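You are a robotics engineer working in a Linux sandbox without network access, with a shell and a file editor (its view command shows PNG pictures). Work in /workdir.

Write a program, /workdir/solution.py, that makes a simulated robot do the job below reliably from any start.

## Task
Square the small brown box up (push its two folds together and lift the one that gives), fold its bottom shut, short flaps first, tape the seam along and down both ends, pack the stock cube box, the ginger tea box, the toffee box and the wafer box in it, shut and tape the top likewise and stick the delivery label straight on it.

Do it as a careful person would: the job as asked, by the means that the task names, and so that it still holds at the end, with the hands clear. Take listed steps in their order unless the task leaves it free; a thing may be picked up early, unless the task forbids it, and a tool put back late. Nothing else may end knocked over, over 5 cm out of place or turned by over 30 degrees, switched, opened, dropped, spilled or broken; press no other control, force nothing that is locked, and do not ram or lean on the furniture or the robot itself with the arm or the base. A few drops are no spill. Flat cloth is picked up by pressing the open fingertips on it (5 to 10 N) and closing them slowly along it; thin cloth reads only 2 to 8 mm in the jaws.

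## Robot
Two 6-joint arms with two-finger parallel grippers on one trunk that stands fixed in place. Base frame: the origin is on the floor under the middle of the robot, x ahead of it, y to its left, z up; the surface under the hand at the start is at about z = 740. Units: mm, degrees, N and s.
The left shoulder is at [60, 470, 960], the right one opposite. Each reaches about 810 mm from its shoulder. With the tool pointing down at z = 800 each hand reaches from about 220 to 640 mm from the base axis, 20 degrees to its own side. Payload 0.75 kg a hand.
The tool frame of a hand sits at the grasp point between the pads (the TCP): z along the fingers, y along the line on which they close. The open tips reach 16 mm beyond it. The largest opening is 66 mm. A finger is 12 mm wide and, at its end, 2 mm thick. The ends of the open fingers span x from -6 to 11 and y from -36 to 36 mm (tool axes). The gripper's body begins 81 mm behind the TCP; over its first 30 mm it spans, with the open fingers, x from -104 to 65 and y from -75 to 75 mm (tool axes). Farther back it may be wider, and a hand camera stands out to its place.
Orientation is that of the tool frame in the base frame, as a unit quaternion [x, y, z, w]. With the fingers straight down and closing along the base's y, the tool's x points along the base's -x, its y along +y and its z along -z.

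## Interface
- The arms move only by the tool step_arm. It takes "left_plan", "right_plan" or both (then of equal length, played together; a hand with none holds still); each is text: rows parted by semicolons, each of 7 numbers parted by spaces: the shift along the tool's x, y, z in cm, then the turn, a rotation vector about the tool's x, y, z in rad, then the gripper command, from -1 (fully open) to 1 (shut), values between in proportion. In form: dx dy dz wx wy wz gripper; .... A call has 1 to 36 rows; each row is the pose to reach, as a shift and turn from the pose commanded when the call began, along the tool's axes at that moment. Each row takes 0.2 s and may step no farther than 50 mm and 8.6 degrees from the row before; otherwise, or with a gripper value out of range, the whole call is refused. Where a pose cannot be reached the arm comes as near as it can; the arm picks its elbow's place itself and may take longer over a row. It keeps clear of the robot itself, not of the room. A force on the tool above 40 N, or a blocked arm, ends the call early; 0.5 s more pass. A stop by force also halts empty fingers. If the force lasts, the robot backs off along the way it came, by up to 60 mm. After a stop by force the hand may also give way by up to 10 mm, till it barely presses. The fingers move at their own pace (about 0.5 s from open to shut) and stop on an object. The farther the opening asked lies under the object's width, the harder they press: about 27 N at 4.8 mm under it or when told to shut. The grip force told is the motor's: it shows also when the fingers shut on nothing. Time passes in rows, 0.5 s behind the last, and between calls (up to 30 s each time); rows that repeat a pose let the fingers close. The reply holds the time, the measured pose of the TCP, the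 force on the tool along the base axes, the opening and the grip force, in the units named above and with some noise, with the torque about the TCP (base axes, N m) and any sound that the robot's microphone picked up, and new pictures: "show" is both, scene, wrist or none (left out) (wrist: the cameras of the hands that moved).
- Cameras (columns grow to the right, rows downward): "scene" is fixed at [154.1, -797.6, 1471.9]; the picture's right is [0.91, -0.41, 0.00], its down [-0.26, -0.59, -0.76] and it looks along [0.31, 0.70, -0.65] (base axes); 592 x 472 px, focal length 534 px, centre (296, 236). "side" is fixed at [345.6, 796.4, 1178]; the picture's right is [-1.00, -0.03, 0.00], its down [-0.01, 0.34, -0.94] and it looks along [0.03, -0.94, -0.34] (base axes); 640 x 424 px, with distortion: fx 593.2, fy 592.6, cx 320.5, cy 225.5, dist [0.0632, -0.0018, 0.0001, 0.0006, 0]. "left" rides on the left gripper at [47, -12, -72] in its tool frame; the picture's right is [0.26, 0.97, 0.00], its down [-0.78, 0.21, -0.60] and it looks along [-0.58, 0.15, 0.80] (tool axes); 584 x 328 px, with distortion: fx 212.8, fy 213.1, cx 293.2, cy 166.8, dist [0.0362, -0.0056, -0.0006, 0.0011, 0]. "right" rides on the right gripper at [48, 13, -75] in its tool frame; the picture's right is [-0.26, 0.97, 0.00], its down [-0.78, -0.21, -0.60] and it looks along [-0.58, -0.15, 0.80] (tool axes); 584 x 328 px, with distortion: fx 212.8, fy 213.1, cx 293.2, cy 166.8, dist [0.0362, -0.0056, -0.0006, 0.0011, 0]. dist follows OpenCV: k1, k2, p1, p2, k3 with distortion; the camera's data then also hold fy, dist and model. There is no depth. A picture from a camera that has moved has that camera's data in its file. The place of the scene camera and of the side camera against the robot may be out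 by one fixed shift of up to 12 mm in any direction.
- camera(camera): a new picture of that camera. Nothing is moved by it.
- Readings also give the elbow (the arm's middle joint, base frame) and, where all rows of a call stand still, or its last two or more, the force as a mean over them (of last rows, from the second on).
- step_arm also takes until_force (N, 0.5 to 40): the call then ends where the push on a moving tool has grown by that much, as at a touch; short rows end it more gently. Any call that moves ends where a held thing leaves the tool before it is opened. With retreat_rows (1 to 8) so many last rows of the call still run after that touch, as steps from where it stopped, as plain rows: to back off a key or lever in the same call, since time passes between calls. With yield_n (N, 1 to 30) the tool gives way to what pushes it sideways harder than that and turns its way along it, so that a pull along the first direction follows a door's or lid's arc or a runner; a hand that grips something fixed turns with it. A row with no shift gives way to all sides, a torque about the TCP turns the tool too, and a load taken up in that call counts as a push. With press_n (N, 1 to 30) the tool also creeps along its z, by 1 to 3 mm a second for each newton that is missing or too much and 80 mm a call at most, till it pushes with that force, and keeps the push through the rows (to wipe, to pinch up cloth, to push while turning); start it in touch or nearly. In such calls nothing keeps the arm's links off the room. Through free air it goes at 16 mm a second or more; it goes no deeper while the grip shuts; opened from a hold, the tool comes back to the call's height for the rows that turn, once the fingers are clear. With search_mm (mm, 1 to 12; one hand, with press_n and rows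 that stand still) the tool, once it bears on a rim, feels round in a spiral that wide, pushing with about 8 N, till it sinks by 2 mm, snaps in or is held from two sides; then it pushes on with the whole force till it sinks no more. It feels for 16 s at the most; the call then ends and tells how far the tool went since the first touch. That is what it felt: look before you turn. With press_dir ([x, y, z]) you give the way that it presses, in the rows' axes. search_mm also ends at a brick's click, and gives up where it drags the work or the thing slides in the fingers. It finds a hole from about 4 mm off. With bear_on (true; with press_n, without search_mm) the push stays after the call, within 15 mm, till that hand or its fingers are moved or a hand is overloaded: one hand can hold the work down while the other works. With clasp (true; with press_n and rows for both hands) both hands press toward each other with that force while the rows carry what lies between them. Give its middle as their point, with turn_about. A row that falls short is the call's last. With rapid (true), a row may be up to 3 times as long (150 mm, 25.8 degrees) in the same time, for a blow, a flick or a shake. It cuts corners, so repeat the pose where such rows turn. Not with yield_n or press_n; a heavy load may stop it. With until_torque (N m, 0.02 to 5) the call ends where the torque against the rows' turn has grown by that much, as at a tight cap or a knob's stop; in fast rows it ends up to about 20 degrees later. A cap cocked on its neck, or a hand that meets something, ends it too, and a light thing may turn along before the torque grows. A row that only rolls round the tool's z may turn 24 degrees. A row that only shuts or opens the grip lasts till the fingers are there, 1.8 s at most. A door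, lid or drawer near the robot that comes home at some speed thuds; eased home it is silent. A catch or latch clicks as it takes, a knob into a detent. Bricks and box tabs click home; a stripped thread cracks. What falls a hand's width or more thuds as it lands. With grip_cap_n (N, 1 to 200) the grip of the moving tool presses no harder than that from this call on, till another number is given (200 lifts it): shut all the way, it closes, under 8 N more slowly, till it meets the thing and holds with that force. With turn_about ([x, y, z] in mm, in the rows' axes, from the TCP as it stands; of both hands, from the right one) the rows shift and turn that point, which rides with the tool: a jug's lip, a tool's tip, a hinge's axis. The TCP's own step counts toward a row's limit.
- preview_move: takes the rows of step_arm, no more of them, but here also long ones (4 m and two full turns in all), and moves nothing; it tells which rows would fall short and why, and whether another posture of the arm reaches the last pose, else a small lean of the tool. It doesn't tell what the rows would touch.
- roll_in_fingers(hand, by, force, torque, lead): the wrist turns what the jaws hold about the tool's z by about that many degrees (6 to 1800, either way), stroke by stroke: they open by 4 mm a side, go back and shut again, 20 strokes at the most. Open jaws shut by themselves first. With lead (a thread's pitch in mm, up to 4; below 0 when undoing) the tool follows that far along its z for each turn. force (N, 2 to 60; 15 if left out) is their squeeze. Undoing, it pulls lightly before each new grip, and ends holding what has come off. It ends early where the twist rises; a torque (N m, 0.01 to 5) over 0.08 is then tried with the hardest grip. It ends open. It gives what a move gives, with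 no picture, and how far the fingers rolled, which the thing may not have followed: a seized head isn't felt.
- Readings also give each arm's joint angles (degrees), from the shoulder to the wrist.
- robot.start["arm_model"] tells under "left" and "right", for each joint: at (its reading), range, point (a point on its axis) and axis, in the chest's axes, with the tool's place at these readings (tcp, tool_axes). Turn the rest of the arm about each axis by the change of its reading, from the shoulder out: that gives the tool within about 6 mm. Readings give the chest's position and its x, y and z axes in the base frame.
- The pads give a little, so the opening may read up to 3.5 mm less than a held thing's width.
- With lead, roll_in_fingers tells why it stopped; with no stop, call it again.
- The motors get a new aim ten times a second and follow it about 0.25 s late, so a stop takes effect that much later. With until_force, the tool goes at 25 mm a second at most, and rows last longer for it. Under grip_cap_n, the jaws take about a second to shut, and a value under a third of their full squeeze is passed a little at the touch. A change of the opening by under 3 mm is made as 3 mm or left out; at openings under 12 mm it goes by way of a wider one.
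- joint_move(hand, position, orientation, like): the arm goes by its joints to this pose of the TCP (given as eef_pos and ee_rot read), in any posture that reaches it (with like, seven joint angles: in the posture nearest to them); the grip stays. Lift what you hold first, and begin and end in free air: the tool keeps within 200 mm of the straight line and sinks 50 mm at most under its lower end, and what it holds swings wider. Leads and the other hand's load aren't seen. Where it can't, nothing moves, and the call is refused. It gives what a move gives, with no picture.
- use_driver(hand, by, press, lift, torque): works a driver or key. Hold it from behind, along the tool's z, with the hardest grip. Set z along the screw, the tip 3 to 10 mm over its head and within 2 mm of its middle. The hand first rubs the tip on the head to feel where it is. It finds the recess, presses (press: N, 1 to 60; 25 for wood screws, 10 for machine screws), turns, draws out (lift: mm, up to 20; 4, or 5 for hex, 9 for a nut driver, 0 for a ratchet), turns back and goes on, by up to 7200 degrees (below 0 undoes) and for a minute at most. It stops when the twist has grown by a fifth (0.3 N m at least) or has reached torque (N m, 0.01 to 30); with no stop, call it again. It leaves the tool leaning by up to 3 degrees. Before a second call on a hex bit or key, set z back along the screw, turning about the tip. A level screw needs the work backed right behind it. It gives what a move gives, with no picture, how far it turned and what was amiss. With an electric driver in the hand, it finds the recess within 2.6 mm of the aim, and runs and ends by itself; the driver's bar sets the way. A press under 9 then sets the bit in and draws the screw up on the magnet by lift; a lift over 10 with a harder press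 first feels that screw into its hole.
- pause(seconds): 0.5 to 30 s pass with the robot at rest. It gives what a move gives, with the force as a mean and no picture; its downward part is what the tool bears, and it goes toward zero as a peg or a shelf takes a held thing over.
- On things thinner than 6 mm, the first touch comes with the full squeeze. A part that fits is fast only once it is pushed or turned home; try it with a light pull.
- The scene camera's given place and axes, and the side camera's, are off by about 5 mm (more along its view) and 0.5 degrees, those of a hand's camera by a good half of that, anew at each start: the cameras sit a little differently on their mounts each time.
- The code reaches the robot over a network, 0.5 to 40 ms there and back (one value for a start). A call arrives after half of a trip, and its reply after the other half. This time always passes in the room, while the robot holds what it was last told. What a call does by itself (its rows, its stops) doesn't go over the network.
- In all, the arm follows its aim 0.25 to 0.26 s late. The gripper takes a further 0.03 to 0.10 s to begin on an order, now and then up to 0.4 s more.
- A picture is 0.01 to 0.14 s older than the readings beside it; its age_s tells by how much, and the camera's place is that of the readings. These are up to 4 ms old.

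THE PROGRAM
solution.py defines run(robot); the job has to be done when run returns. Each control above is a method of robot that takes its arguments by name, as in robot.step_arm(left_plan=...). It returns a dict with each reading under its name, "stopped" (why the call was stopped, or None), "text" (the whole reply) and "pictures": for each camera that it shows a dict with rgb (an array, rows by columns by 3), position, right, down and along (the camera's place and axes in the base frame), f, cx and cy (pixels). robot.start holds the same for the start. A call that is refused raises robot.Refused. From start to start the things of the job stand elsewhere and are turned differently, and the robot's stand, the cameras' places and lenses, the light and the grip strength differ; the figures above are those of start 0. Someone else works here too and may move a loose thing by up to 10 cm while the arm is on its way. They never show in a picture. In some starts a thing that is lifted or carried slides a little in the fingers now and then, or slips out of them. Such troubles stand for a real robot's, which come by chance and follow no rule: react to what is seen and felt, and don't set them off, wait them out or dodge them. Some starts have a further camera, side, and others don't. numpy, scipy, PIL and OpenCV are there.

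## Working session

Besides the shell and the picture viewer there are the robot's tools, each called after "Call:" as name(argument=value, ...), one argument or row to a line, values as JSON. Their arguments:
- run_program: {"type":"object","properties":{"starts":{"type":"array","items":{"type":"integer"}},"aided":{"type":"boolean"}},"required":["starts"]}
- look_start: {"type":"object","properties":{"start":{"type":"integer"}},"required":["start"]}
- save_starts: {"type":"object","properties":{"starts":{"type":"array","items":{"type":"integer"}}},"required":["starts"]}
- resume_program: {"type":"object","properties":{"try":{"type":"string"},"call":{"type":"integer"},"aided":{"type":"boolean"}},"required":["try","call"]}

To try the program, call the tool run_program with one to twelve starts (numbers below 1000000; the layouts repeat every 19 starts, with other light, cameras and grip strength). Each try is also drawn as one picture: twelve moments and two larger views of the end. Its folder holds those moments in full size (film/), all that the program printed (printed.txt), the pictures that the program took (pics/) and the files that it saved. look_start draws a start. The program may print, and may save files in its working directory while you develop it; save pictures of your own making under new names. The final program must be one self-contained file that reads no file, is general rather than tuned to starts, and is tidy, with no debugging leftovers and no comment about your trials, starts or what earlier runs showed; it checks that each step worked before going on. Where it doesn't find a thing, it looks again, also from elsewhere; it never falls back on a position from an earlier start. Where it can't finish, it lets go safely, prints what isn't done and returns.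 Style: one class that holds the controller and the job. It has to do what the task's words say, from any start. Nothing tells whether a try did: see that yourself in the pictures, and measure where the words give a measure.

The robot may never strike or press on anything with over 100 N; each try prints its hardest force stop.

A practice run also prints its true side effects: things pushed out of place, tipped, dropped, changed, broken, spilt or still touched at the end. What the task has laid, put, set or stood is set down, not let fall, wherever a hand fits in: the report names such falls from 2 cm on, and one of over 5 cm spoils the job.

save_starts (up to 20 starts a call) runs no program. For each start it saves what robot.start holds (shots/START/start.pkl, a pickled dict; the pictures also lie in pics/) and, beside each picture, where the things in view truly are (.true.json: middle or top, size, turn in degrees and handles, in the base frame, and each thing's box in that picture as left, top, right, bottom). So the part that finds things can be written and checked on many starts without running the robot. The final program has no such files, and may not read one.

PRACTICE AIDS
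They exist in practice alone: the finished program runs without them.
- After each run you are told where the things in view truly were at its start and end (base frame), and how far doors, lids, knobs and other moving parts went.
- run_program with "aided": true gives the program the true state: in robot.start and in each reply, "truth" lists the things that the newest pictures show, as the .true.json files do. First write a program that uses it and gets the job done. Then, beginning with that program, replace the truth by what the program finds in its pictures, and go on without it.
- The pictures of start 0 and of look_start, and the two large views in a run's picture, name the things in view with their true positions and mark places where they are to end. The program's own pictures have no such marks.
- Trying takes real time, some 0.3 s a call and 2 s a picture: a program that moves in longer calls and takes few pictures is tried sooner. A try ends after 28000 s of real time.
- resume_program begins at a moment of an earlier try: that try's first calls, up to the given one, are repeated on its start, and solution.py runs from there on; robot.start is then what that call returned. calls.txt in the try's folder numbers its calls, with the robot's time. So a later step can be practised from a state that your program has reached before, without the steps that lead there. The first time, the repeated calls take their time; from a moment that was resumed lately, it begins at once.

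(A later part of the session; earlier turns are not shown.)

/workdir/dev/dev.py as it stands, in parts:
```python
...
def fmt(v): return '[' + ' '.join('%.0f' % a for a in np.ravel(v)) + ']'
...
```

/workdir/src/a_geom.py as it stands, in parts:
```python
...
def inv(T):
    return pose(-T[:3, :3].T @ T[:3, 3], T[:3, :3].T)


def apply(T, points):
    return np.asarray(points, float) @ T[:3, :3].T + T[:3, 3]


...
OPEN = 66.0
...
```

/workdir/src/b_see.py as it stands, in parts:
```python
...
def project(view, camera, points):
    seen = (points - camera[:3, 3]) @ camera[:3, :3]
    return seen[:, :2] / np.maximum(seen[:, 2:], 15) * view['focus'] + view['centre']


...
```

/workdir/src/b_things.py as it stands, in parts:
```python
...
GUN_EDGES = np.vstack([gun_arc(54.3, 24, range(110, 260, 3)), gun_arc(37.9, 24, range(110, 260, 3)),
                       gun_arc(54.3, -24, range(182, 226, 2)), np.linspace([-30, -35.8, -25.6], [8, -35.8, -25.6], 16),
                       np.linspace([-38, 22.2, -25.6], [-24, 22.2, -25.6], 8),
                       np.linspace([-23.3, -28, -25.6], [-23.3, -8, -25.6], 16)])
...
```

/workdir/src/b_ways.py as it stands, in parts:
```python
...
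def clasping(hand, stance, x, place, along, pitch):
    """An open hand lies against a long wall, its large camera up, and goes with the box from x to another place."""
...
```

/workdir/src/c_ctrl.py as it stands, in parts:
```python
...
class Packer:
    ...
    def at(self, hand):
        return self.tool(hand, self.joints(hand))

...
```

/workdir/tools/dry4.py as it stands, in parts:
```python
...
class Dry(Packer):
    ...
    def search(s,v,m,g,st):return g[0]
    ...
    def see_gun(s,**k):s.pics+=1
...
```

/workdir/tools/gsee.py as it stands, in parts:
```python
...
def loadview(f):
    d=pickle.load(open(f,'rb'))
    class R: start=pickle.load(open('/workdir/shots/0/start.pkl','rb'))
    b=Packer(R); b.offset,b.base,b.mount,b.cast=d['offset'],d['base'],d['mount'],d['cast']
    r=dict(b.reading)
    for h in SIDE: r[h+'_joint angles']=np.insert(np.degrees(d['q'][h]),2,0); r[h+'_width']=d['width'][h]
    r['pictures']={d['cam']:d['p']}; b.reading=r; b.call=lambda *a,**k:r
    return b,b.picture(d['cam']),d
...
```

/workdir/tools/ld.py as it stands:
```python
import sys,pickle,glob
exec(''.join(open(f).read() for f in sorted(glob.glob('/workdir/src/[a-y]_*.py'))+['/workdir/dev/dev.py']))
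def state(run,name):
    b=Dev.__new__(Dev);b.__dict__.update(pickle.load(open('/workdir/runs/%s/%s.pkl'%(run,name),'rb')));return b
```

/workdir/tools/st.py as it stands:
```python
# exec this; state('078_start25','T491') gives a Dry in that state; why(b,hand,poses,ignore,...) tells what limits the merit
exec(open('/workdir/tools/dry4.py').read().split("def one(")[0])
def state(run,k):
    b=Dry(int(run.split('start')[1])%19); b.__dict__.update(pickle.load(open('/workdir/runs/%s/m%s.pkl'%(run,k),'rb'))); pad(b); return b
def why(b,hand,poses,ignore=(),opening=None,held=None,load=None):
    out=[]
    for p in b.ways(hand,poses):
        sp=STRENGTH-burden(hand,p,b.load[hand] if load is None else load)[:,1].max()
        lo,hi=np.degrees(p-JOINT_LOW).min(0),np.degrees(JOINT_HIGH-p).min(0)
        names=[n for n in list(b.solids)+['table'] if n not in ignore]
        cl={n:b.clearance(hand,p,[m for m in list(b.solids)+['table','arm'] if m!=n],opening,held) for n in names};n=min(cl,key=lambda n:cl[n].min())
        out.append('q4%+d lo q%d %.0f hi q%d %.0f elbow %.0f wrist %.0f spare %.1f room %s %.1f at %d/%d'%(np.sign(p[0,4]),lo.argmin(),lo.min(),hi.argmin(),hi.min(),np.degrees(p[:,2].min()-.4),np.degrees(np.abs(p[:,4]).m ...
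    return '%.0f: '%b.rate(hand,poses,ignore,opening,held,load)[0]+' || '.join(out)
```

```bash
cd /workdir && cat > /tmp/a.py <<'E'
exec(open('/workdir/tools/st.py').read())
b=state('113_start27','T300')
print(b.known, b.bench, b.filling)
x=b.known['inverted']
for along in (0,-30,-60,-85,30,60):
  for hand,ps in (('left',(9,28,42)),('right',(9,28,42))):
    for p in ps:
        print(along,hand,p,why(b,hand,clasping(hand,'inverted',x,b.bench,along,p),('box',),OPEN))
E
python3 /tmp/a.py | cut -c1-250; cat tools/gsee.py | head -40; ls runs/113_start27/pics | head -80
```

```text
{'flat': array([ 434.1, -218. ,  -73.4]), 'tape gun': array([ 446.3, -516. ,   -2.4,    0. ]), 'feeder': array([539.3,  64.2,  35.1]), 'leaflet': array([ 630. , -258.1,    6.4]), 'stock cube box': array([265.,  80.,  15.,   0.]), 'ginger tea box': ar
0 left 9 -999: 
0 left 28 -999: 
0 left 42 -999: 
0 right 9 -158: q4-1 lo q4 6 hi q2 5 elbow 121 wrist 82 spare 6.7 room shoulders -31.4 at 11/14
0 right 28 -27: q4-1 lo q4 48 hi q2 10 elbow 120 wrist 38 spare 7.1 room shoulders -6.1 at 12/14
0 right 42 25: q4-1 lo q4 78 hi q2 18 elbow 114 wrist 15 spare 7.1 room shoulders 22.0 at 11/15
-30 left 9 -999: 
-30 left 28 -999: 
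-30 left 42 -999: 
-30 right 9 -188: q4-1 lo q4 4 hi q2 4 elbow 118 wrist 79 spare 6.5 room shoulders -36.9 at 14/15
-30 right 28 -94: q4-1 lo q4 48 hi q2 9 elbow 117 wrist 37 spare 6.9 room shoulders -19.4 at 13/15
-30 right 42 18: q4-1 lo q4 77 hi q2 17 elbow 111 wrist 9 spare 6.9 room stand 10.6 at 6/16
-60 left 9 -999: 
-60 left 28 -999: 
-60 left 42 -999: 
-60 right 9 -167: q4-1 lo q4 3 hi q2 4 elbow 114 wrist 77 spare 6.3 room stand -32.3 at 6/15
-60 right 28 -82: q4-1 lo q4 47 hi q2 9 elbow 113 wrist 36 spare 6.6 room stand -17.0 at 7/15
-60 right 42 14: q4-1 lo q4 75 hi q2 17 elbow 107 wrist 8 spare 6.6 room stand 7.7 at 7/16
-85 left 9 -999: 
-85 left 28 -5: q4+1 lo q2 29 hi q1 1 elbow 12 wrist 67 spare 2.0 room feeder 8.6 at 2/13
-85 left 42 19: q4+1 lo q2 36 hi q1 8 elbow 19 wrist 61 spare 2.2 room feeder 31.1 at 2/13 || q4-1 lo q4 3 hi q1 8 elbow 19 wrist 66 spare 2.3 room feeder 31.1 at 2/13
-85 right 9 -222: q4-1 lo q4 5 hi q2 5 elbow 110 wrist 76 spare 6.1 room stand -44.0 at 6/14
-85 right 28 -82: q4-1 lo q4 48 hi q2 10 elbow 109 wrist 38 spare 6.4 room stand -17.0 at 11/15
-85 right 42 18: q4+1 lo q3 12 hi q5 7 elbow 104 wrist 13 spare 6.4 room stand 7.7 at 7/16 || q4-1 lo q4 72 hi q2 18 elbow 104 wrist 12 spare 6.4 room stand 7.7 at 7/16
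30 left 9 -999: 
30 left 28 -999: 
30 left 42 -999: 
30 right 9 -93: q4-1 lo q4 8 hi q2 8 elbow 123 wrist 82 spare 6.8 room shoulders -18.8 at 7/14
30 right 28 22: q4-1 lo q4 49 hi q2 13 elbow 122 wrist 41 spare 7.3 room shoulders 11.7 at 5/14
30 right 42 25: q4-1 lo q4 76 hi q2 20 elbow 116 wrist 21 spare 7.3 room shoulders 32.4 at 5/15
60 left 9 -999: 
60 left 28 -999: 
60 left 42 -999: 
60 right 9 -119: q4-1 lo q4 7 hi q2 12 elbow 125 wrist 80 spare 6.9 room shoulders -24.1 at 5/14
60 right 28 25: q4-1 lo q4 50 hi q2 15 elbow 124 wrist 44 spare 7.4 room shoulders 12.3 at 5/14
60 right 42 25: q4-1 lo q4 75 hi q2 21 elbow 118 wrist 20 spare 7.4 room shoulders 32.6 at 7/16
# gsee.py run call...: finds the gun in these pictures, as if it had fallen
exec(open('/workdir/tools/ld.py').read())
def loadview(f):
    d=pickle.load(open(f,'rb'))
    class R: start=pickle.load(open('/workdir/shots/0/start.pkl','rb'))
    b=Packer(R); b.offset,b.base,b.mount,b.cast=d['offset'],d['base'],d['mount'],d['cast']
    r=dict(b.reading)
    for h in SIDE: r[h+'_joint angles']=np.insert(np.degrees(d['q'][h]),2,0); r[h+'_width']=d['width'][h]
    r['pictures']={d['cam']:d['p']}; b.reading=r; b.call=lambda *a,**k:r
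    return b,b.picture(d['cam']),d
if __name__=='__main__':
    ims=[]
    for f in sys.argv[1:]:
        b,v,d=loadview('/workdir/runs/%s.pk'%f); t0=time.process_time()
        g=[g for rest in range(4) for g in b.spot([v],'tape gun',(100,-900),(850,-100),np.arange(0,360,20),rest)]
        if not g: print(f,'no guess'); continue
        x,sure=b.fit([v],'tape gun',g); t=[t for t in d['truth'] if t['name']==GUN]
        m=THINGS['tape gun']['model']; r=b.refine([v],m,x,np.array(THINGS['tape gun']['spread']))
        print(f,len(g),fmt(x),sure,r[1],r[2],'cover',[int(b.cover([v],m(b.search([v],m,[a for a in g if a[3]==k],[20,20,10,0])))) for k in range(4)],'true',[(fmt(a['centre']),a['yaw'],a['tilt']) for a in t],'cpu %.1f'%(time.process_time()-t0))
        im=np.clip(np.exp(v['logs'])-12,0,255).astype(np.uint8); px,gr=b.drawn([v],m(x))
        for look in gr:
            for rows in gr[look]: cv2.polylines(im,[cv2.convexHull(px[0][rows].astype(np.int32))],True,(0,255,0),1)
        pal=np.random.default_rng(3).integers(0,255,(20,3)).astype(np.uint8)
        for n,c in dict(red=(255,0,0),tape=(160,90,0),card=(220,180,120),grey=(128,128,128),dark=(30,30,30),table=(90,110,160),white=(255,255,255),hidden=(80,0,80)).items(): pal[COLOURS.index(n)]=c
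        ims.append(np.hstack([im,pal[v['colours']]]))
    cv2.imwrite('/workdir/view/a.png',np.vstack(ims)[...,::-1])
000_left.json
000_left.png
000_right.json
000_right.png
000_scene.json
000_scene.png
000_side.json
000_side.png
004_left.json
004_left.png
005_right.json
005_right.png
008_left.json
008_left.png
009_right.json
009_right.png
013_left.json
013_left.png
017_left.json
017_left.png
020_left.json
020_left.png
023_left.json
023_left.png
027_left.json
027_left.png
031_left.json
031_left.png
035_left.json
035_left.png
041_right.json
041_right.png
045_right.json
045_right.png
049_right.json
049_right.png
053_right.json
053_right.png
057_right.json
057_right.png
061_right.json
061_right.png
064_right.json
064_right.png
068_right.json
068_right.png
071_left.json
071_left.png
076_left.json
076_left.png
089_left.json
089_left.png
093_left.json
093_left.png
106_right.json
106_right.png
109_right.json
109_right.png
128_right.json
128_right.png
129_right.json
129_right.png
141_right.json
141_right.png
143_right.json
143_right.png
150_right.json
150_right.png
157_right.json
157_right.png
174_right.json
174_right.png
183_right.json
183_right.png
185_right.json
185_right.png
189_right.json
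189_right.png
193_right.json
193_right.png
```

```bash
cd /workdir && ls tools; ls runs/113_start27/*.pk | tr '\n' ' '; grep -n "see_gun" -A12 dev/dev.py | head -50; grep -n "GUN_EDGES\|def gun_model\|def gun_grip" -A8 src/b_*.py | head -90
```

```text
anch.py
astdiff.py
bench.py
bluefalse.py
bluestat.py
cls.py
crop.py
dragmap.py
droppath.py
droppath2.py
drops.py
dry.py
dry2.py
dry3.py
dry4.py
dry5.py
dry6.py
ed.py
expo.py
expo2.py
fitarm.py
fitarm2.py
fitkp.py
flapsee.py
flatview.py
flex.py
flex2.py
foldl.py
foldr.py
folds.py
full.py
gdrops.py
gfetch.py
goodsbench.pkl
goodsbench.py
goodsee.py
goodsrep.py
goodsvars.py
grip.py
gseat.py
gsee.py
gunfit.py
gunfit2.py
gunfit3.py
gunfit4.py
gunfit5.py
gunmap.py
gunmap2.py
gunmap3.py
gunv.py
gunview.py
holds.py
inbox.py
lab.py
lab2.py
labelstat.py
lay.py
layouts.pkl
layouts.py
ld.py
mont.py
names.py
off.py
ov.py
paths.py
pk.py
plot.py
pnp.py
q2max.py
restfit.py
rollq.py
rolly.py
sag.py
sag2.py
sag3.py
sawerr.py
seatlog.py
show.py
skew.py
st.py
startstat.py
sub.py
surv.py
t_cal.py
t_kin.py
t_rep.py
tapesheet.py
wallstat.py
why.py
wrap.py
runs/113_start27/004.pk runs/113_start27/005.pk runs/113_start27/007.pk runs/113_start27/008.pk runs/113_start27/011.pk runs/113_start27/014.pk runs/113_start27/016.pk runs/113_start27/018.pk runs/113_start27/021.pk runs/113_start27/024.pk runs/113_start27/027.pk runs/113_start27/031.pk runs/113_start27/034.pk runs/113_start27/037.pk runs/113_start27/040.pk runs/113_start27/043.pk runs/113_start27/046.pk runs/113_start27/048.pk runs/113_start27/051.pk runs/113_start27/053.pk runs/113_start27/057.pk runs/113_start27/068.pk runs/113_start27/072.pk runs/113_start27/083.pk runs/113_start27/086.pk runs/113_start27/102.pk runs/113_start27/103.pk runs/113_start27/113.pk runs/113_start27/115.pk runs/113_start27/121.pk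 runs/113_start27/127.pk runs/113_start27/142.pk runs/113_start27/150.pk runs/113_start27/152.pk runs/113_start27/155.pk runs/113_start27/159.pk runs/113_start27/168.pk runs/113_start27/174.pk runs/113_start27/176.pk runs/113_start27/180.pk runs/113_start27/189.pk runs/113_start27/191.pk runs/113_start27/193.pk runs/113_start27/195.pk runs/113_start27/197.pk runs/113_start27/205.pk runs/113_start27/207.pk runs/113_start27/209.pk runs/113_start27/213.pk runs/113_start27/221.pk runs/113_start27/232.pk runs/113_start27/238.pk runs/113_start27/264.pk runs/113_start27/265.pk runs/113_start27/269.pk runs/113_start27/271.pk runs/113_start27/273.pk runs/113_start27/275.pk runs/113_start27/276.pk runs/113_start27/281.pk runs/113_start27/283.pk runs/113_start27/285.pk runs/113_start27/287.pk runs/113_start27/288.pk runs/113_start27/293.pk runs/113_start27/295.pk runs/113_start27/297.pk runs/113_start27/299.pk runs/113_start27/300.pk src/b_things.py:63:def gun_model(G, flipped=False):
src/b_things.py-64-    """Roll, core and handle, as far as the plate leaves them in sight."""
src/b_things.py-65-    edge, face = (22.2, -24) if flipped else (-99, 25)
src/b_things.py-66-    handle = [(x, -18 + s * y, t * z) for x in (-152.5, -23) for y, z in ((11, 11), (7, 16))
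src/b_things.py-67-              for s in (1, -1) for t in (1, -1)]
src/b_things.py-68-    roll, core = (np.maximum(arc, [-99, edge, -99])
src/b_things.py-69-                  for arc in (gun_arc(54.3, -24) + gun_arc(54.3, 24), gun_arc(37.5, face)))
src/b_things.py-70-    return {'tape red/card white': [apply(G, roll)], 'red/white': [apply(G, core), apply(G, handle)]}
src/b_things.py-71-
--
src/b_things.py:74:GUN_EDGES = np.vstack([gun_arc(54.3, 24, range(110, 260, 3)), gun_arc(37.9, 24, range(110, 260, 3)),
src/b_things.py-75-                       gun_arc(54.3, -24, range(182, 226, 2)), np.linspace([-30, -35.8, -25.6], [8, -35.8, -25.6], 16),
src/b_things.py-76-                       np.linspace([-38, 22.2, -25.6], [-24, 22.2, -25.6], 8),
src/b_things.py-77-                       np.linspace([-23.3, -28, -25.6], [-23.3, -8, -25.6], 16)])
src/b_things.py-78-
src/b_things.py-79-
src/b_things.py-80-def gun_load(grip):
src/b_things.py-81-    """Balls that cover the gun, and where its weight acts, in the frame of a tool that holds it."""
src/b_things.py-82-    balls = np.array([(35, 11, 0, 58), (95, -25, 0, 36), (135, -42, 0, 32), (-70, -18, 0, 22), (-105, -18, 0, 22),
--
src/b_ways.py:20:def gun_grip(slant):
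src/b_ways.py-21-    return tip([slant / 2 - 42.5, -18, -18], axes(lean(EX, slant), y=-EY))
src/b_ways.py-22-
src/b_ways.py-23-
src/b_ways.py-24-def gun_drawing(x, place, along, slant, turn):
src/b_ways.py-25-    grip = shifted(gun_grip(slant), -along * EX) @ pose(R=rot(UP, turn))
src/b_ways.py-26-    return [*descent(gun_pose(x) @ grip), gun_pose(place) @ grip]
src/b_ways.py-27-
src/b_ways.py-28-
```

```bash
cd /workdir && python3 - <<'E'
import cv2,numpy as np,glob
fs=['runs/113_start27/pics/%d_right.png'%k for k in (221,232,238)]
g=sorted(glob.glob('runs/113_start275/pics/1[4-6]*_right.png'));print(g)
import re
L=open('runs/113_start275/log.txt').read()
k=int(re.search(r'(\d+) t=\d+ \S*tape/roll',L)[1])-1
fs.append('runs/113_start275/pics/%d_right.png'%k)
ims=[cv2.imread(f) for f in fs]
cv2.imwrite('view/a.png',np.vstack([np.hstack(ims[:2]),np.hstack(ims[2:])]))
E
```

```text
['runs/113_start275/pics/154_right.png', 'runs/113_start275/pics/163_right.png', 'runs/113_start275/pics/165_right.png', 'runs/113_start275/pics/167_right.png']Traceback (most recent call last):
  File "<stdin>", line 6, in <module>
TypeError: 'NoneType' object is not subscriptable
```

View /workdir/view/a.png

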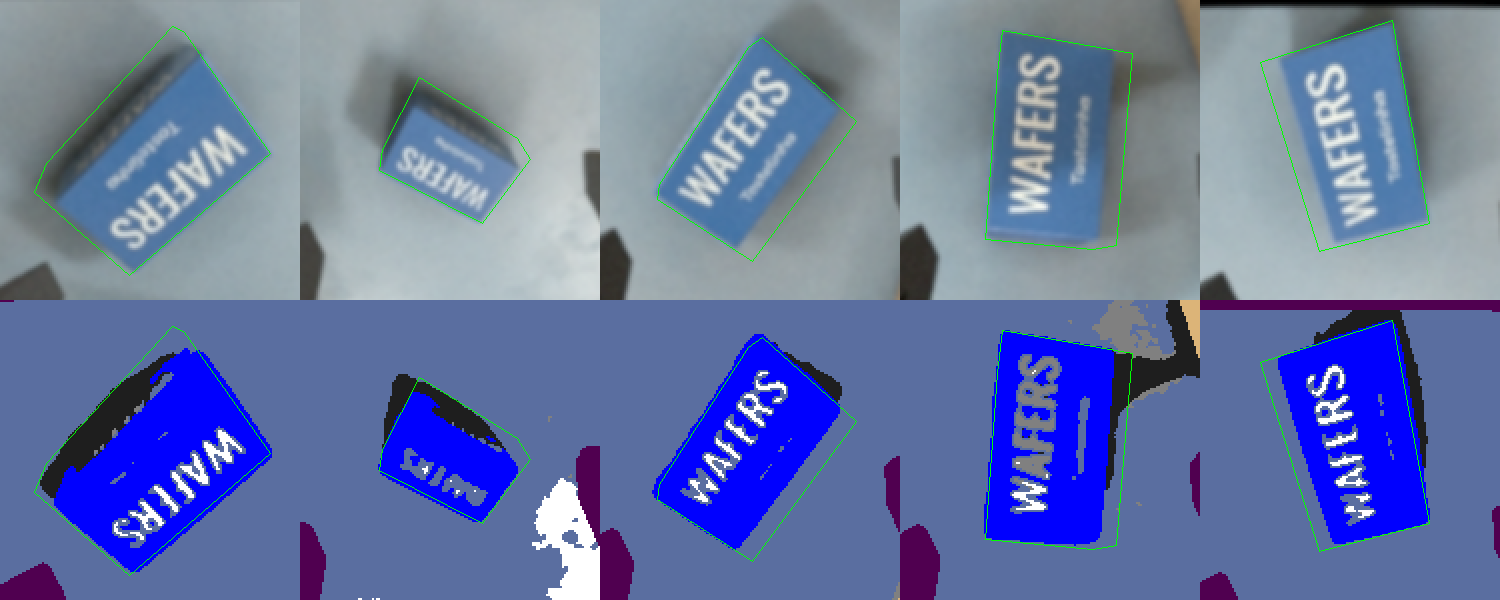

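```bash
cd /workdir && cat tools/gseat.py; cat tools/seatlog.py | head -40; grep -n "SEAT\|seat" runs/113_start27/log.txt | head; grep -n "def \|seat" dev/dev.py
```

```text
exec(open('/workdir/tools/ld.py').read())
for run in sys.argv[1:]:
    d='/workdir/runs/%s/'%run;b=state(run,sorted(glob.glob(d+'m*.pkl'))[-1].split('/')[-1][:-4])
    f=open(d+'paths.pkl','rb');Q={}
    while 1:
        try:n,h,p,q=pickle.load(f)
        except EOFError:break
        if h=='right':Q[n]=q
    print(run)
    for l in open(d+'log.txt'):
        m=re.match(r'(\d+) (\S+) t=(\d+).* R .* w(2[0-9.]+).*red t \[(.*?)\] y(\S+) t(\d+)',l);g=re.match(r'\d+ \S*gun/take/jaws.* g(\d+)',l)
        if g:print(' G',g[1],end=': ')
        if m and 'draw' not in m[2]:
            n=int(m[1]);q=Q[min(k for k in Q if k>n)];T=b.tool('right',q);c=np.array(m[5].split(),float)
            print(n,'put'*('put' in m[2]),fmt(apply(inv(T),c)),'up',fmt(10*T[2,:3]),end='; ')
        if 'held thing' in l and l[0]=='>':print('DROP')
    print()
# seatlog.py globs: the gun's true seat in the jaws (angle about the jaw axis, tool point in the gun frame) while it is carried
exec(open('/workdir/tools/ld.py').read())
def legs(d):
    m=state(d.split('/')[-1],'m1'); P={}
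    f=open(d+'/paths.pkl','rb')
    while True:
        try: n,h,p,q=pickle.load(f)
        except EOFError: break
        if h=='right': P[n]=p
    out=[]
    for l in open(d+'/log.txt'):
        a=re.match(r'(\d+) (\S*(take_gun|tape/put_back)\S*) .*R \[(.*?)\].* w([\d.]+)',l)
        if not a or int(a[1]) not in P: continue
        g=re.search(r'red t \[(.*?)\]',l); n=int(a[1]); T=m.tool('right',P[n][-1]); T[:3,3]=np.array(a[4].split(),float)
        c=apply(inv(T),np.array(g[1].split(),float)) if g else None
        out.append((n,a[3][-4:],'travel' in a[2],c,float(a[5]),P[n],m))
    return out
if __name__=='__main__':
  for d in sorted(sum([glob.glob('/workdir/runs/%s'%g) for g in sys.argv[1:]],[])):
    s=d.split('/')[-1].replace('start','');last=None
    for n,k,tr,c,w,p,m in legs(d):
        if tr and w<30 and c is not None and np.linalg.norm(c)<120:
            if k!=last: s+=' |%s %d'%(k,n); last=k; prev=None
            if prev is None or np.abs(prev-c).max()>6: s+=' '+fmt(c[::2]); prev=c
    print(s)
5:def fmt(v): return '[' + ' '.join('%.0f' % a for a in np.ravel(v)) + ']'
6:def pad(b):
12:    def __init__(self, robot, resume=None, last=99, once=False):
16:            self.adrift = set(); self.seat = np.zeros(5); self.setbacks = 0
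24:    def log(self, *a):
26:    def steps(self):
28:    def attempt(self, what, step):
33:        def logged():
42:    def work(self):
46:    def where(self):
52:    def call(self, control, **a):
72:    def rows(self, hand, path):
75:    def mark(self, name):
79:    def snap(self, cam):
81:    def refine(self, *a, **k):
85:    def see(self, hand, name, *a, **k):
89:    def taped(self, end, *a, **k):
91:    def true_x(self, name):
99:    def tell(self, tag, hands='lr', things=()):
111:    def true_box(self, fresh=1):
124:def gunpose(b):
128:def true_flat(T):
```

```bash
cd /workdir && cat > tools/seatsee.py <<'E'
# seatsee.py run/call ...: replays see_gun (first one fresh, the rest 'again')
exec(open('/workdir/tools/gsee.py').read().split("if __name__")[0])
ims=[];seat=None;prev=None
for f in sys.argv[1:]:
    b,v,d=loadview('/workdir/runs/%s.pk'%f)
    again=prev==f.split('/')[0]; prev=f.split('/')[0]
    if again:b.seat=seat
    b.see_gun(again=again); seat=b.seat
    G=inv(b.grip)
    t=[t for t in d['truth'] if t['name']==GUN]
    print(f,np.round(seat,1),'true centre in tool',[fmt(apply(inv(b.at('right')),a['centre'])) for a in t])
    im=np.ascontiguousarray(d['p']['rgb']).copy()
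    im=np.clip(np.exp(v['logs'])-12,0,255).astype(np.uint8)
    for p in project(v,b.mount['right'],apply(G,GUN_EDGES)): cv2.circle(im,tuple(int(a) for a in p),1,(0,255,0),-1)
    ims.append(im)
while len(ims)%2: ims.append(0*ims[0])
cv2.imwrite('/workdir/view/a.png',np.vstack([np.hstack(ims[k:k+2]) for k in range(0,len(ims),2)])[...,::-1])
E
python3 tools/seatsee.py 113_start27/221 113_start27/232 113_start27/238 112_start256/152 112_start256/157 112_start256/163; sed -n 99,135p dev/dev.py
```

```text
113_start27/221 [-17.2  -7.2   1.2  -0.4  -0.1] true centre in tool ['[35 -22 19]']
113_start27/232 [-15.8  -7.7   1.1  -2.5  -0.3] true centre in tool ['[38 -23 19]']
113_start27/238 [-15.5  -8.7   1.5  -3.    0.9] true centre in tool ['[43 -14 19]']
112_start256/152 [-6.8  5.5 -2.1 -3.6 -0.1] true centre in tool ['[53 -18 -1]']
112_start256/157 [-6.8  5.6 -2.  -4.  -0.4] true centre in tool ['[54 -16 3]']
112_start256/163 [-13.9   8.8  -3.    0.    1. ] true centre in tool ['[52 -15 2]']
    def tell(self, tag, hands='lr', things=()):
        r = self.reading; s = '%d %s t=%.0f' % (self.n, tag, r['clock'])
        for h in SIDE:
            if h[0] in hands: s += ' | %s %s e%s F%s w%.1f' % (h[0].upper(), fmt(self.at(h)[:3, 3]), fmt(self.at(h)[:3, 3] - self.aim(h)[:3, 3]), fmt(r[h + '_contact_force']), r[h + '_width']) + (' g%.0f' % r[h + '_grasp_force'] if 'jaws' in tag else '')
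        ang = {''.join(w[0] for w in n.split()[3:]): t['now'] for n, t in sorted(self.truth.items()) if 'now' in t and t['n'] == self.n}
        old = self.__dict__.setdefault('ang', {}); ang = {k: v for k, v in ang.items() if abs(v - old.get(k, 0)) > 1.5}; old.update(ang)
        s += ' | ' + ' '.join('%s %.0f' % a for a in ang.items() if a[0] not in ('bw', 'rw') or 'lw' not in ang)
        for n in things:
            t = self.truth[n]; s += ' | %s %s y%d t%d' % (n[:5], fmt(t['centre']), t['yaw'], t['tilt'])
            if n == GUN and 'roll' in tag: s = s[:s.rindex('|') + 2] + gunpose(self)
        if 'roll' in tag: s += ' box %s' % (fmt(apply(inv(self.box()), self.true_box()[:3, 3])))
        self.log(s)
    def true_box(self, fresh=1):
        """origin in the middle, X left->right, Y to the top flaps, Z front->back"""
        M = {'front': (0, 0, -76.75), 'back': (0, 0, 76.75), 'left': (-111.75, 0, 0), 'right': (111.75, 0, 0)}; A = []; P = []
        last = max(t['n'] for n, t in self.truth.items() if n.startswith(BOX))
        for n, t in self.truth.items():
            w = n.split()[3:]
            if not n.startswith(BOX) or t['n'] < last - fresh + 1 or w == ['inside']: continue
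            if not w: A.append(M['front']); P.append(t['centre'])
            elif w[1] == 'wall': A.append(M[w[0]]); P.append(t['centre'])
            else: A.append(np.add(M[w[0]], [0, (51 if w[0] in ('front', 'back') else 47) * (1 if w[1] == 'top' else -1), 0])); P.append(t['pivot'])
        A, P = np.array(A, float), np.array(P, float)
        R = Rotation.align_vectors(P - P.mean(0), A - A.mean(0))[0].as_matrix()
        return pose(P.mean(0) - R @ A.mean(0), R)
def gunpose(b):
    t = b.truth[GUN]; c = np.array(t['centre'], float); h = np.array(t['handles'], float).ravel()[:3] - c; Bi = inv(b.box())
    h = Bi[:3, :3] @ h; phi = math.degrees(math.atan2(h[2], -h[0])) + 11; zz = cos(t['tilt']); r = apply(Bi, c) + Rotation.align_vectors([unit(h), [0, -1, zz]], [unit([-88, -18, 0]), UP], weights=[10, 1])[0].apply(ROLLER)
    return 'phi %.0f t%.0f roller %s fk %s' % (phi, t['tilt'], fmt(r), fmt(apply(Bi @ b.at('right') @ inv(b.grip), ROLLER)))
def true_flat(T):
    loc = {'': (110, 0), ' left wall': (75, 0), ' back wall': (260, 0), ' right wall': (295, 0), ' left top flap': (75, 85), ' left bottom flap': (75, -85), ' right top flap': (295, 85), ' right bottom flap': (295, -85), ' front top flap': (110, 88.7), ' front bottom flap': (110, -88.7), ' back top flap': (260, 88.7), ' back bottom flap': (260, -88.7)}
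    A = np.array([v for k, v in loc.items() if BOX + k in T]); B = np.array([T[BOX + k]['centre'][:2] for k in loc if BOX + k in T]); assert len(A) > 1
    a = A - A.mean(0); b = B - B.mean(0); R = rot(UP, math.degrees(math.atan2((a[:, 0] * b[:, 1] - a[:, 1] * b[:, 0]).sum(), (a * b).sum())))
    return pose(np.r_[B.mean(0) - R[:2, :2] @ A.mean(0), 740], R)
```

View /workdir/view/a.png

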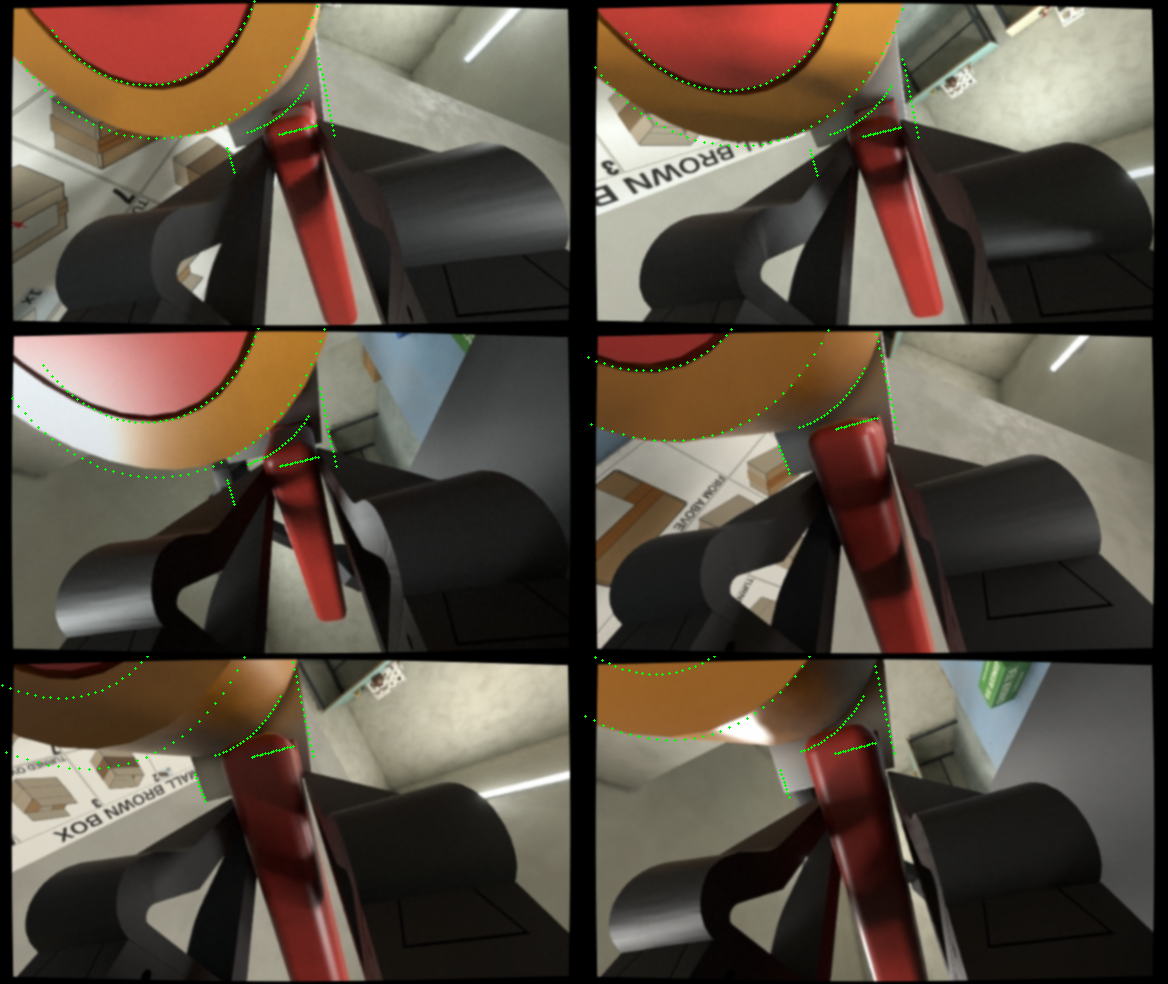

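```bash
cd /workdir; for r in 113_start102 113_start256 113_start7; do echo == $r; n=$(grep -E "TROUBLE.*(gaps|not cut)" runs/$r/log.txt | awk '{print $2}'); ./lg $r $((n-48)) $n | grep -E "roll:|heard|TAPED|TROUBLE" | sed -E 's/roll:[0-9]+ R \[[^]]*\]//; s/seal\/tape\/cut\/<genexpr>/cut/' | cut -c1-170; done
```

```text
== 113_start102
168 tape/ e[-2 0 -1] F[-2 0 -3] w21.8 phi 150 t90 roller [132 -4 18] fk [133 4 17] box [3 -5 0]
169 roll_on/ e[7 -12 0] F[12 -4 -6] w21.8 small [402 -68 866] y142 t90 phi 148 t91 roller [126 -5 13] fk [126 6 15] box [-1 -4 0]
> 169 heard: rip, rip
170 roll_on/ e[3 -9 0] F[-1 -4 -4] w21.8 phi 153 t91 roller [126 -4 46] fk [125 5 48] box [-1 -4 0]
> 170 heard: rip
171 tape/ e[1 0 -2] F[4 1 -2] w21.8 phi 108 t90 roller [104 -6 77] fk [105 3 78] box [-1 -5 0]
173 land/ e[1 -2 15] F[5 0 4] w21.8 phi 96 t90 roller [50 -6 66] fk [56 8 66] box [-1 -5 0]
> 173 heard: rip, rip
175 tape/ e[1 -2 14] F[4 1 4] w21.8 phi 96 t91 roller [-100 -23 66] fk [-94 9 67] box [-1 -5 0]
> 175 heard: rip, rip, rip
176 tape/ e[0 -1 -1] F[1 -4 -4] w21.8 phi 48 t93 roller [-130 -21 51] fk [-125 5 58] box [-1 -5 0]
177 tape/ e[0 -1 1] F[1 -4 -1] w21.8 phi 7 t91 roller [-132 -19 49] fk [-129 6 58] box [-1 -5 0]
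179 roll_on/ e[-12 3 0] F[-7 9 -6] w21.8 small [404 -72 866] y143 t90 phi 8 t92 roller [-122 -1 37] fk [-121 8 47] box [6 -6 0]
> 179 heard: snap, rip
180 roll_on/ e[-11 3 3] F[-5 3 -2] w21.8 phi 10 t92 roller [-122 0 8] fk [-121 8 19] box [6 -6 0]
> 180 heard: rip
181 cut/ e[-3 2 1] F[-3 6 -4] w22.3 phi 61 t94 roller [-132 -1 -4] fk [-118 5 4] box [6 -6 0]
182 cut/ e[-6 3 4] F[-4 8 -2] w22.4 phi 60 t94 roller [-128 -5 0] fk [-114 7 10] box [6 -6 0]
> 182 heard: snap
183 tape/ e[0 -1 -4] F[0 1 -7] w22.4 phi 61 t93 roller [-166 -7 36] fk [-152 4 45] box [6 -6 0]
TAPED 1 True
TAPED 0 False
TROUBLE 202 shut and tape its bottom RuntimeError('the tape has gaps') ['seal:2273']
== 113_start256
472 tape/ e[-1 -1 2] F[-5 0 -2] w22.0 phi 150 t90 roller [130 -4 23] fk [135 5 19] box [-3 -11 0]
473 roll_on/ e[6 -11 3] F[10 -4 -7] w22.4 phi 147 t91 roller [123 -8 14] fk [124 6 18] box [-3 -11 0]
> 473 heard: rip
474 roll_on/ e[3 -7 1] F[0 -1 -5] w22.4 phi 156 t91 roller [119 -8 57] fk [121 4 62] box [-3 -10 0]
> 474 heard: rip
475 tape/ e[0 1 -3] F[6 0 -4] w22.0 phi 109 t92 roller [99 1 78] fk [104 4 78] box [-4 -10 0]
477 land/ e[2 -3 14] F[4 0 3] w22.0 phi 96 t90 roller [49 -6 65] fk [58 9 65] box [-4 -10 0]
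> 477 heard: rip, rip
479 tape/ e[1 0 12] F[4 2 2] w22.0 phi 97 t90 roller [-105 -11 65] fk [-95 9 64] box [-4 -10 0]
> 479 heard: rip, rip, rip, rip
480 tape/ e[0 -2 2] F[1 -4 -2] w22.0 phi 50 t94 roller [-137 -10 52] fk [-126 4 61] box [-4 -10 0]
481 tape/ e[0 -2 1] F[1 -4 -2] w22.0 phi 13 t78 roller [-135 -12 51] fk [-129 5 59] box [-4 -10 0]
483 roll_on/ e[-8 2 -1] F[-5 8 -7] w23.6 phi 20 t80 roller [-131 -7 21] fk [-117 7 46] box [-4 -11 0]
> 483 heard: rip
484 roll_on/ e[-14 -1 2] F[-2 -1 -2] w23.6 phi 17 t81 roller [-131 -6 17] fk [-117 10 46] box [-4 -11 0]
487 roll_on/ e[0 -1 -2] F[0 4 -6] w23.9 phi 13 t80 roller [-139 -7 41] fk [-127 9 71] box [-4 -11 0]
488 roll_on/ e[-12 4 2] F[-7 9 -6] w25.5 phi 18 t82 roller [-130 -5 32] fk [-111 14 75] box [-3 -11 0]
> 488 heard: rip, rip
489 roll_on/ e[-15 -1 8] F[-5 0 -3] w25.5 phi 15 t82 roller [-131 -6 29] fk [-112 16 75] box [-3 -11 0]
492 roll_on/ e[1 -2 -2] F[0 0 -6] w25.5 phi 10 t82 roller [-136 -4 51] fk [-122 15 99] box [-3 -11 0]
493 roll_on/ e[1 0 -2] F[-1 5 -7] w24.3 phi 6 t81 roller [-102 -3 63] fk [-90 18 101] box [-3 -11 0]
> 493 heard: rip
494 roll_on/ e[-1 3 6] F[0 -3 1] w22.0 phi 2 t76 roller [-74 -2 65] fk [-67 19 64] box [-3 -11 0]
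> 494 heard: snap, rip
495 cut/ e[-4 4 25] F[-2 3 10] w25.8 phi 37 t89 roller [-73 -13 63] fk [-101 18 40] box [-3 -11 0]
> 495 heard: rip
496 cut/ e[0 2 8] F[-1 4 1] w23.6 phi 29 t89 roller [-47 -20 65] fk [-56 10 51] box [-3 -11 0]
> 496 heard: rip
497 cut/ e[-1 3 12] F[-2 4 3] w25.8 phi 31 t87 roller [-49 -22 64] fk [-76 13 36] box [-3 -11 0]
> 497 heard: rip
498 tape/ e[0 -2 -4] F[0 0 -7] w23.2 phi 64 t89 roller [-175 -21 34] fk [-151 3 45] box [-3 -11 0]
> 498 heard: rip
> 500 heard: snap
TROUBLE 509 shut and tape the top RuntimeError('the tape was not cut') ['seal:2271', 'tape:2233']
== 113_start7
468 tape/ e[-1 1 0] F[-6 1 -2] w21.8 phi 150 t90 roller [136 -3 20] fk [134 6 17] box [6 -7 0]
469 roll_on/ e[8 -11 3] F[12 -4 -7] w22.4 phi 146 t91 roller [132 -9 11] fk [126 6 17] box [6 -7 0]
> 469 heard: rip
470 roll_on/ e[5 -7 -1] F[5 -3 -8] w22.8 phi 153 t92 roller [133 -8 46] fk [127 6 58] box [6 -7 0]
> 470 heard: rip
471 tape/ e[1 0 -2] F[5 1 -6] w21.8 phi 108 t92 roller [105 1 77] fk [106 4 78] box [4 -7 0]
> 471 heard: rip
473 land/ e[1 -1 15] F[4 0 5] w21.8 phi 96 t91 roller [51 -3 66] fk [55 10 67] box [4 -7 0]
> 473 heard: rip, rip
475 tape/ e[2 -1 14] F[3 3 3] w22.1 phi 97 t90 roller [-99 -15 66] fk [-93 10 66] box [4 -7 0]
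> 475 heard: rip, rip, rip, rip
476 tape/ e[0 0 0] F[1 -4 -4] w22.1 phi 49 t95 roller [-129 -8 50] fk [-126 6 60] box [4 -7 0]
477 tape/ e[1 -1 1] F[1 -5 -3] w22.1 phi 13 t78 roller [-129 -11 51] fk [-130 5 60] box [4 -7 0]
479 roll_on/ e[-10 3 1] F[-4 8 -6] w23.4 phi 18 t80 roller [-125 -11 28] fk [-118 7 53] box [4 -7 0]
> 479 heard: rip
480 roll_on/ e[-7 3 0] F[-3 1 -7] w23.8 phi 18 t79 roller [-125 -11 11] fk [-116 12 38] box [4 -7 0]
481 roll_on/ e[1 -1 -1] F[-2 5 -6] w23.8 phi 12 t81 roller [-134 -10 43] fk [-127 10 71] box [4 -7 0]
482 roll_on/ e[-12 5 2] F[-7 9 -7] w25.4 phi 16 t82 roller [-125 -13 35] fk [-111 14 76] box [4 -7 0]
> 482 heard: rip
483 roll_on/ e[-18 2 8] F[-4 -6 7] w25.4 phi 10 t84 roller [-126 -13 41] fk [-115 18 85] box [4 -7 0]
486 roll_on/ e[0 -2 -4] F[-1 4 -8] w25.4 phi 7 t83 roller [-131 -17 54] fk [-123 15 98] box [4 -7 0]
487 roll_on/ e[0 -1 0] F[-1 5 -6] w25.1 phi 5 t84 roller [-98 -16 65] fk [-90 16 104] box [4 -7 0]
> 487 heard: snap
488 roll_on/ e[1 0 2] F[0 -5 -1] w22.1 phi 1 t77 roller [-70 -13 64] fk [-66 18 68] box [4 -7 0]
489 cut/ e[-3 4 25] F[-2 3 9] w25.7 phi 35 t87 roller [-63 -23 65] fk [-97 18 41] box [4 -7 0]
> 489 heard: rip
490 cut/ e[-1 2 11] F[-1 4 0] w23.4 phi 29 t87 roller [-44 -31 64] fk [-57 11 53] box [4 -7 0]
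491 cut/ e[-2 2 15] F[-1 3 4] w25.4 phi 31 t84 roller [-44 -36 65] fk [-76 12 38] box [4 -7 0]
492 tape/ e[-2 0 -3] F[-1 0 -7] w23.8 phi 66 t87 roller [-177 -30 29] fk [-154 2 46] box [4 -7 0]
> 492 heard: snap
TROUBLE 503 shut and tape the top RuntimeError('the tape was not cut') ['seal:2271', 'tape:2233']
```

```bash
cd /workdir && cat > tools/nearend.py <<'E'
# nearend.py globs: the near end of each taping
import re,glob,sys
for d in sorted(sum([glob.glob('/workdir/runs/%s'%g) for g in sys.argv[1:]],[])):
    try:L=open(d+'/log.txt').read().split('\n')
    except FileNotFoundError:continue
    cur=None;out=[];top=False
    for l in L:
        if l.startswith('MARK 5 '):top=True
        m=re.match(r'(\d+) (\S+/roll):\d+ .* e\[(.*?)\] F\[(.*?)\] w([\d.]+).*roller \[(.*?)\] fk \[(.*?)\]',l)
        if m:
            tag=m[2];r=[int(float(a)) for a in m[6].split()];f=[int(float(a)) for a in m[7].split()]
            if 'tape/roll' in tag and 'roll_on' not in tag and f[0]>125: cur=dict(n=m[1],top=top,s='',w=float(m[5]),k=0,end='');out.append(cur)
            if cur is None:continue
            cur['on']=f[0]<0 and ('roll_on' in tag or 'cut' in tag)
            if cur['on']:
                cur['s']+=' %s%d/%d(%.1f)'%('C'*('cut' in tag),r[2],f[2],float(m[5])-cur['w']) if 'cut' not in tag else ' C%d'%r[2]
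                cur['k']+='roll_on' in tag
        elif cur and l.startswith('>') and 'heard' in l and cur.get('on'):cur['s']+='r'*l.count('rip')+'s'*l.count('snap')
        elif cur and l.startswith('TAPED') and len(cur['end'])<3:cur['end']+=l.split()[2][0]
        elif cur and l.startswith('TROUBLE') and 'tape' in l and cur['end']!='TTT' and '!' not in cur['end']:cur['end']+=' !'+l.split("'")[1][:24]
    for c in out:print(d.split('/')[-1].replace('start',''),c['n'],'TOP' if c['top'] else 'bot',c['k']//2,c['s'],'|',c['end'])
E
python3 tools/nearend.py '09[157]*' '10[127]*' '11[123]*' > /tmp/ne.txt; wc -l /tmp/ne.txt; awk '{print $3,$4}' /tmp/ne.txt | sort | uniq -c; awk '$4!=1 || $NF!="TTT"' /tmp/ne.txt | cut -c1-200
```

```text
0 /tmp/ne.txt
```

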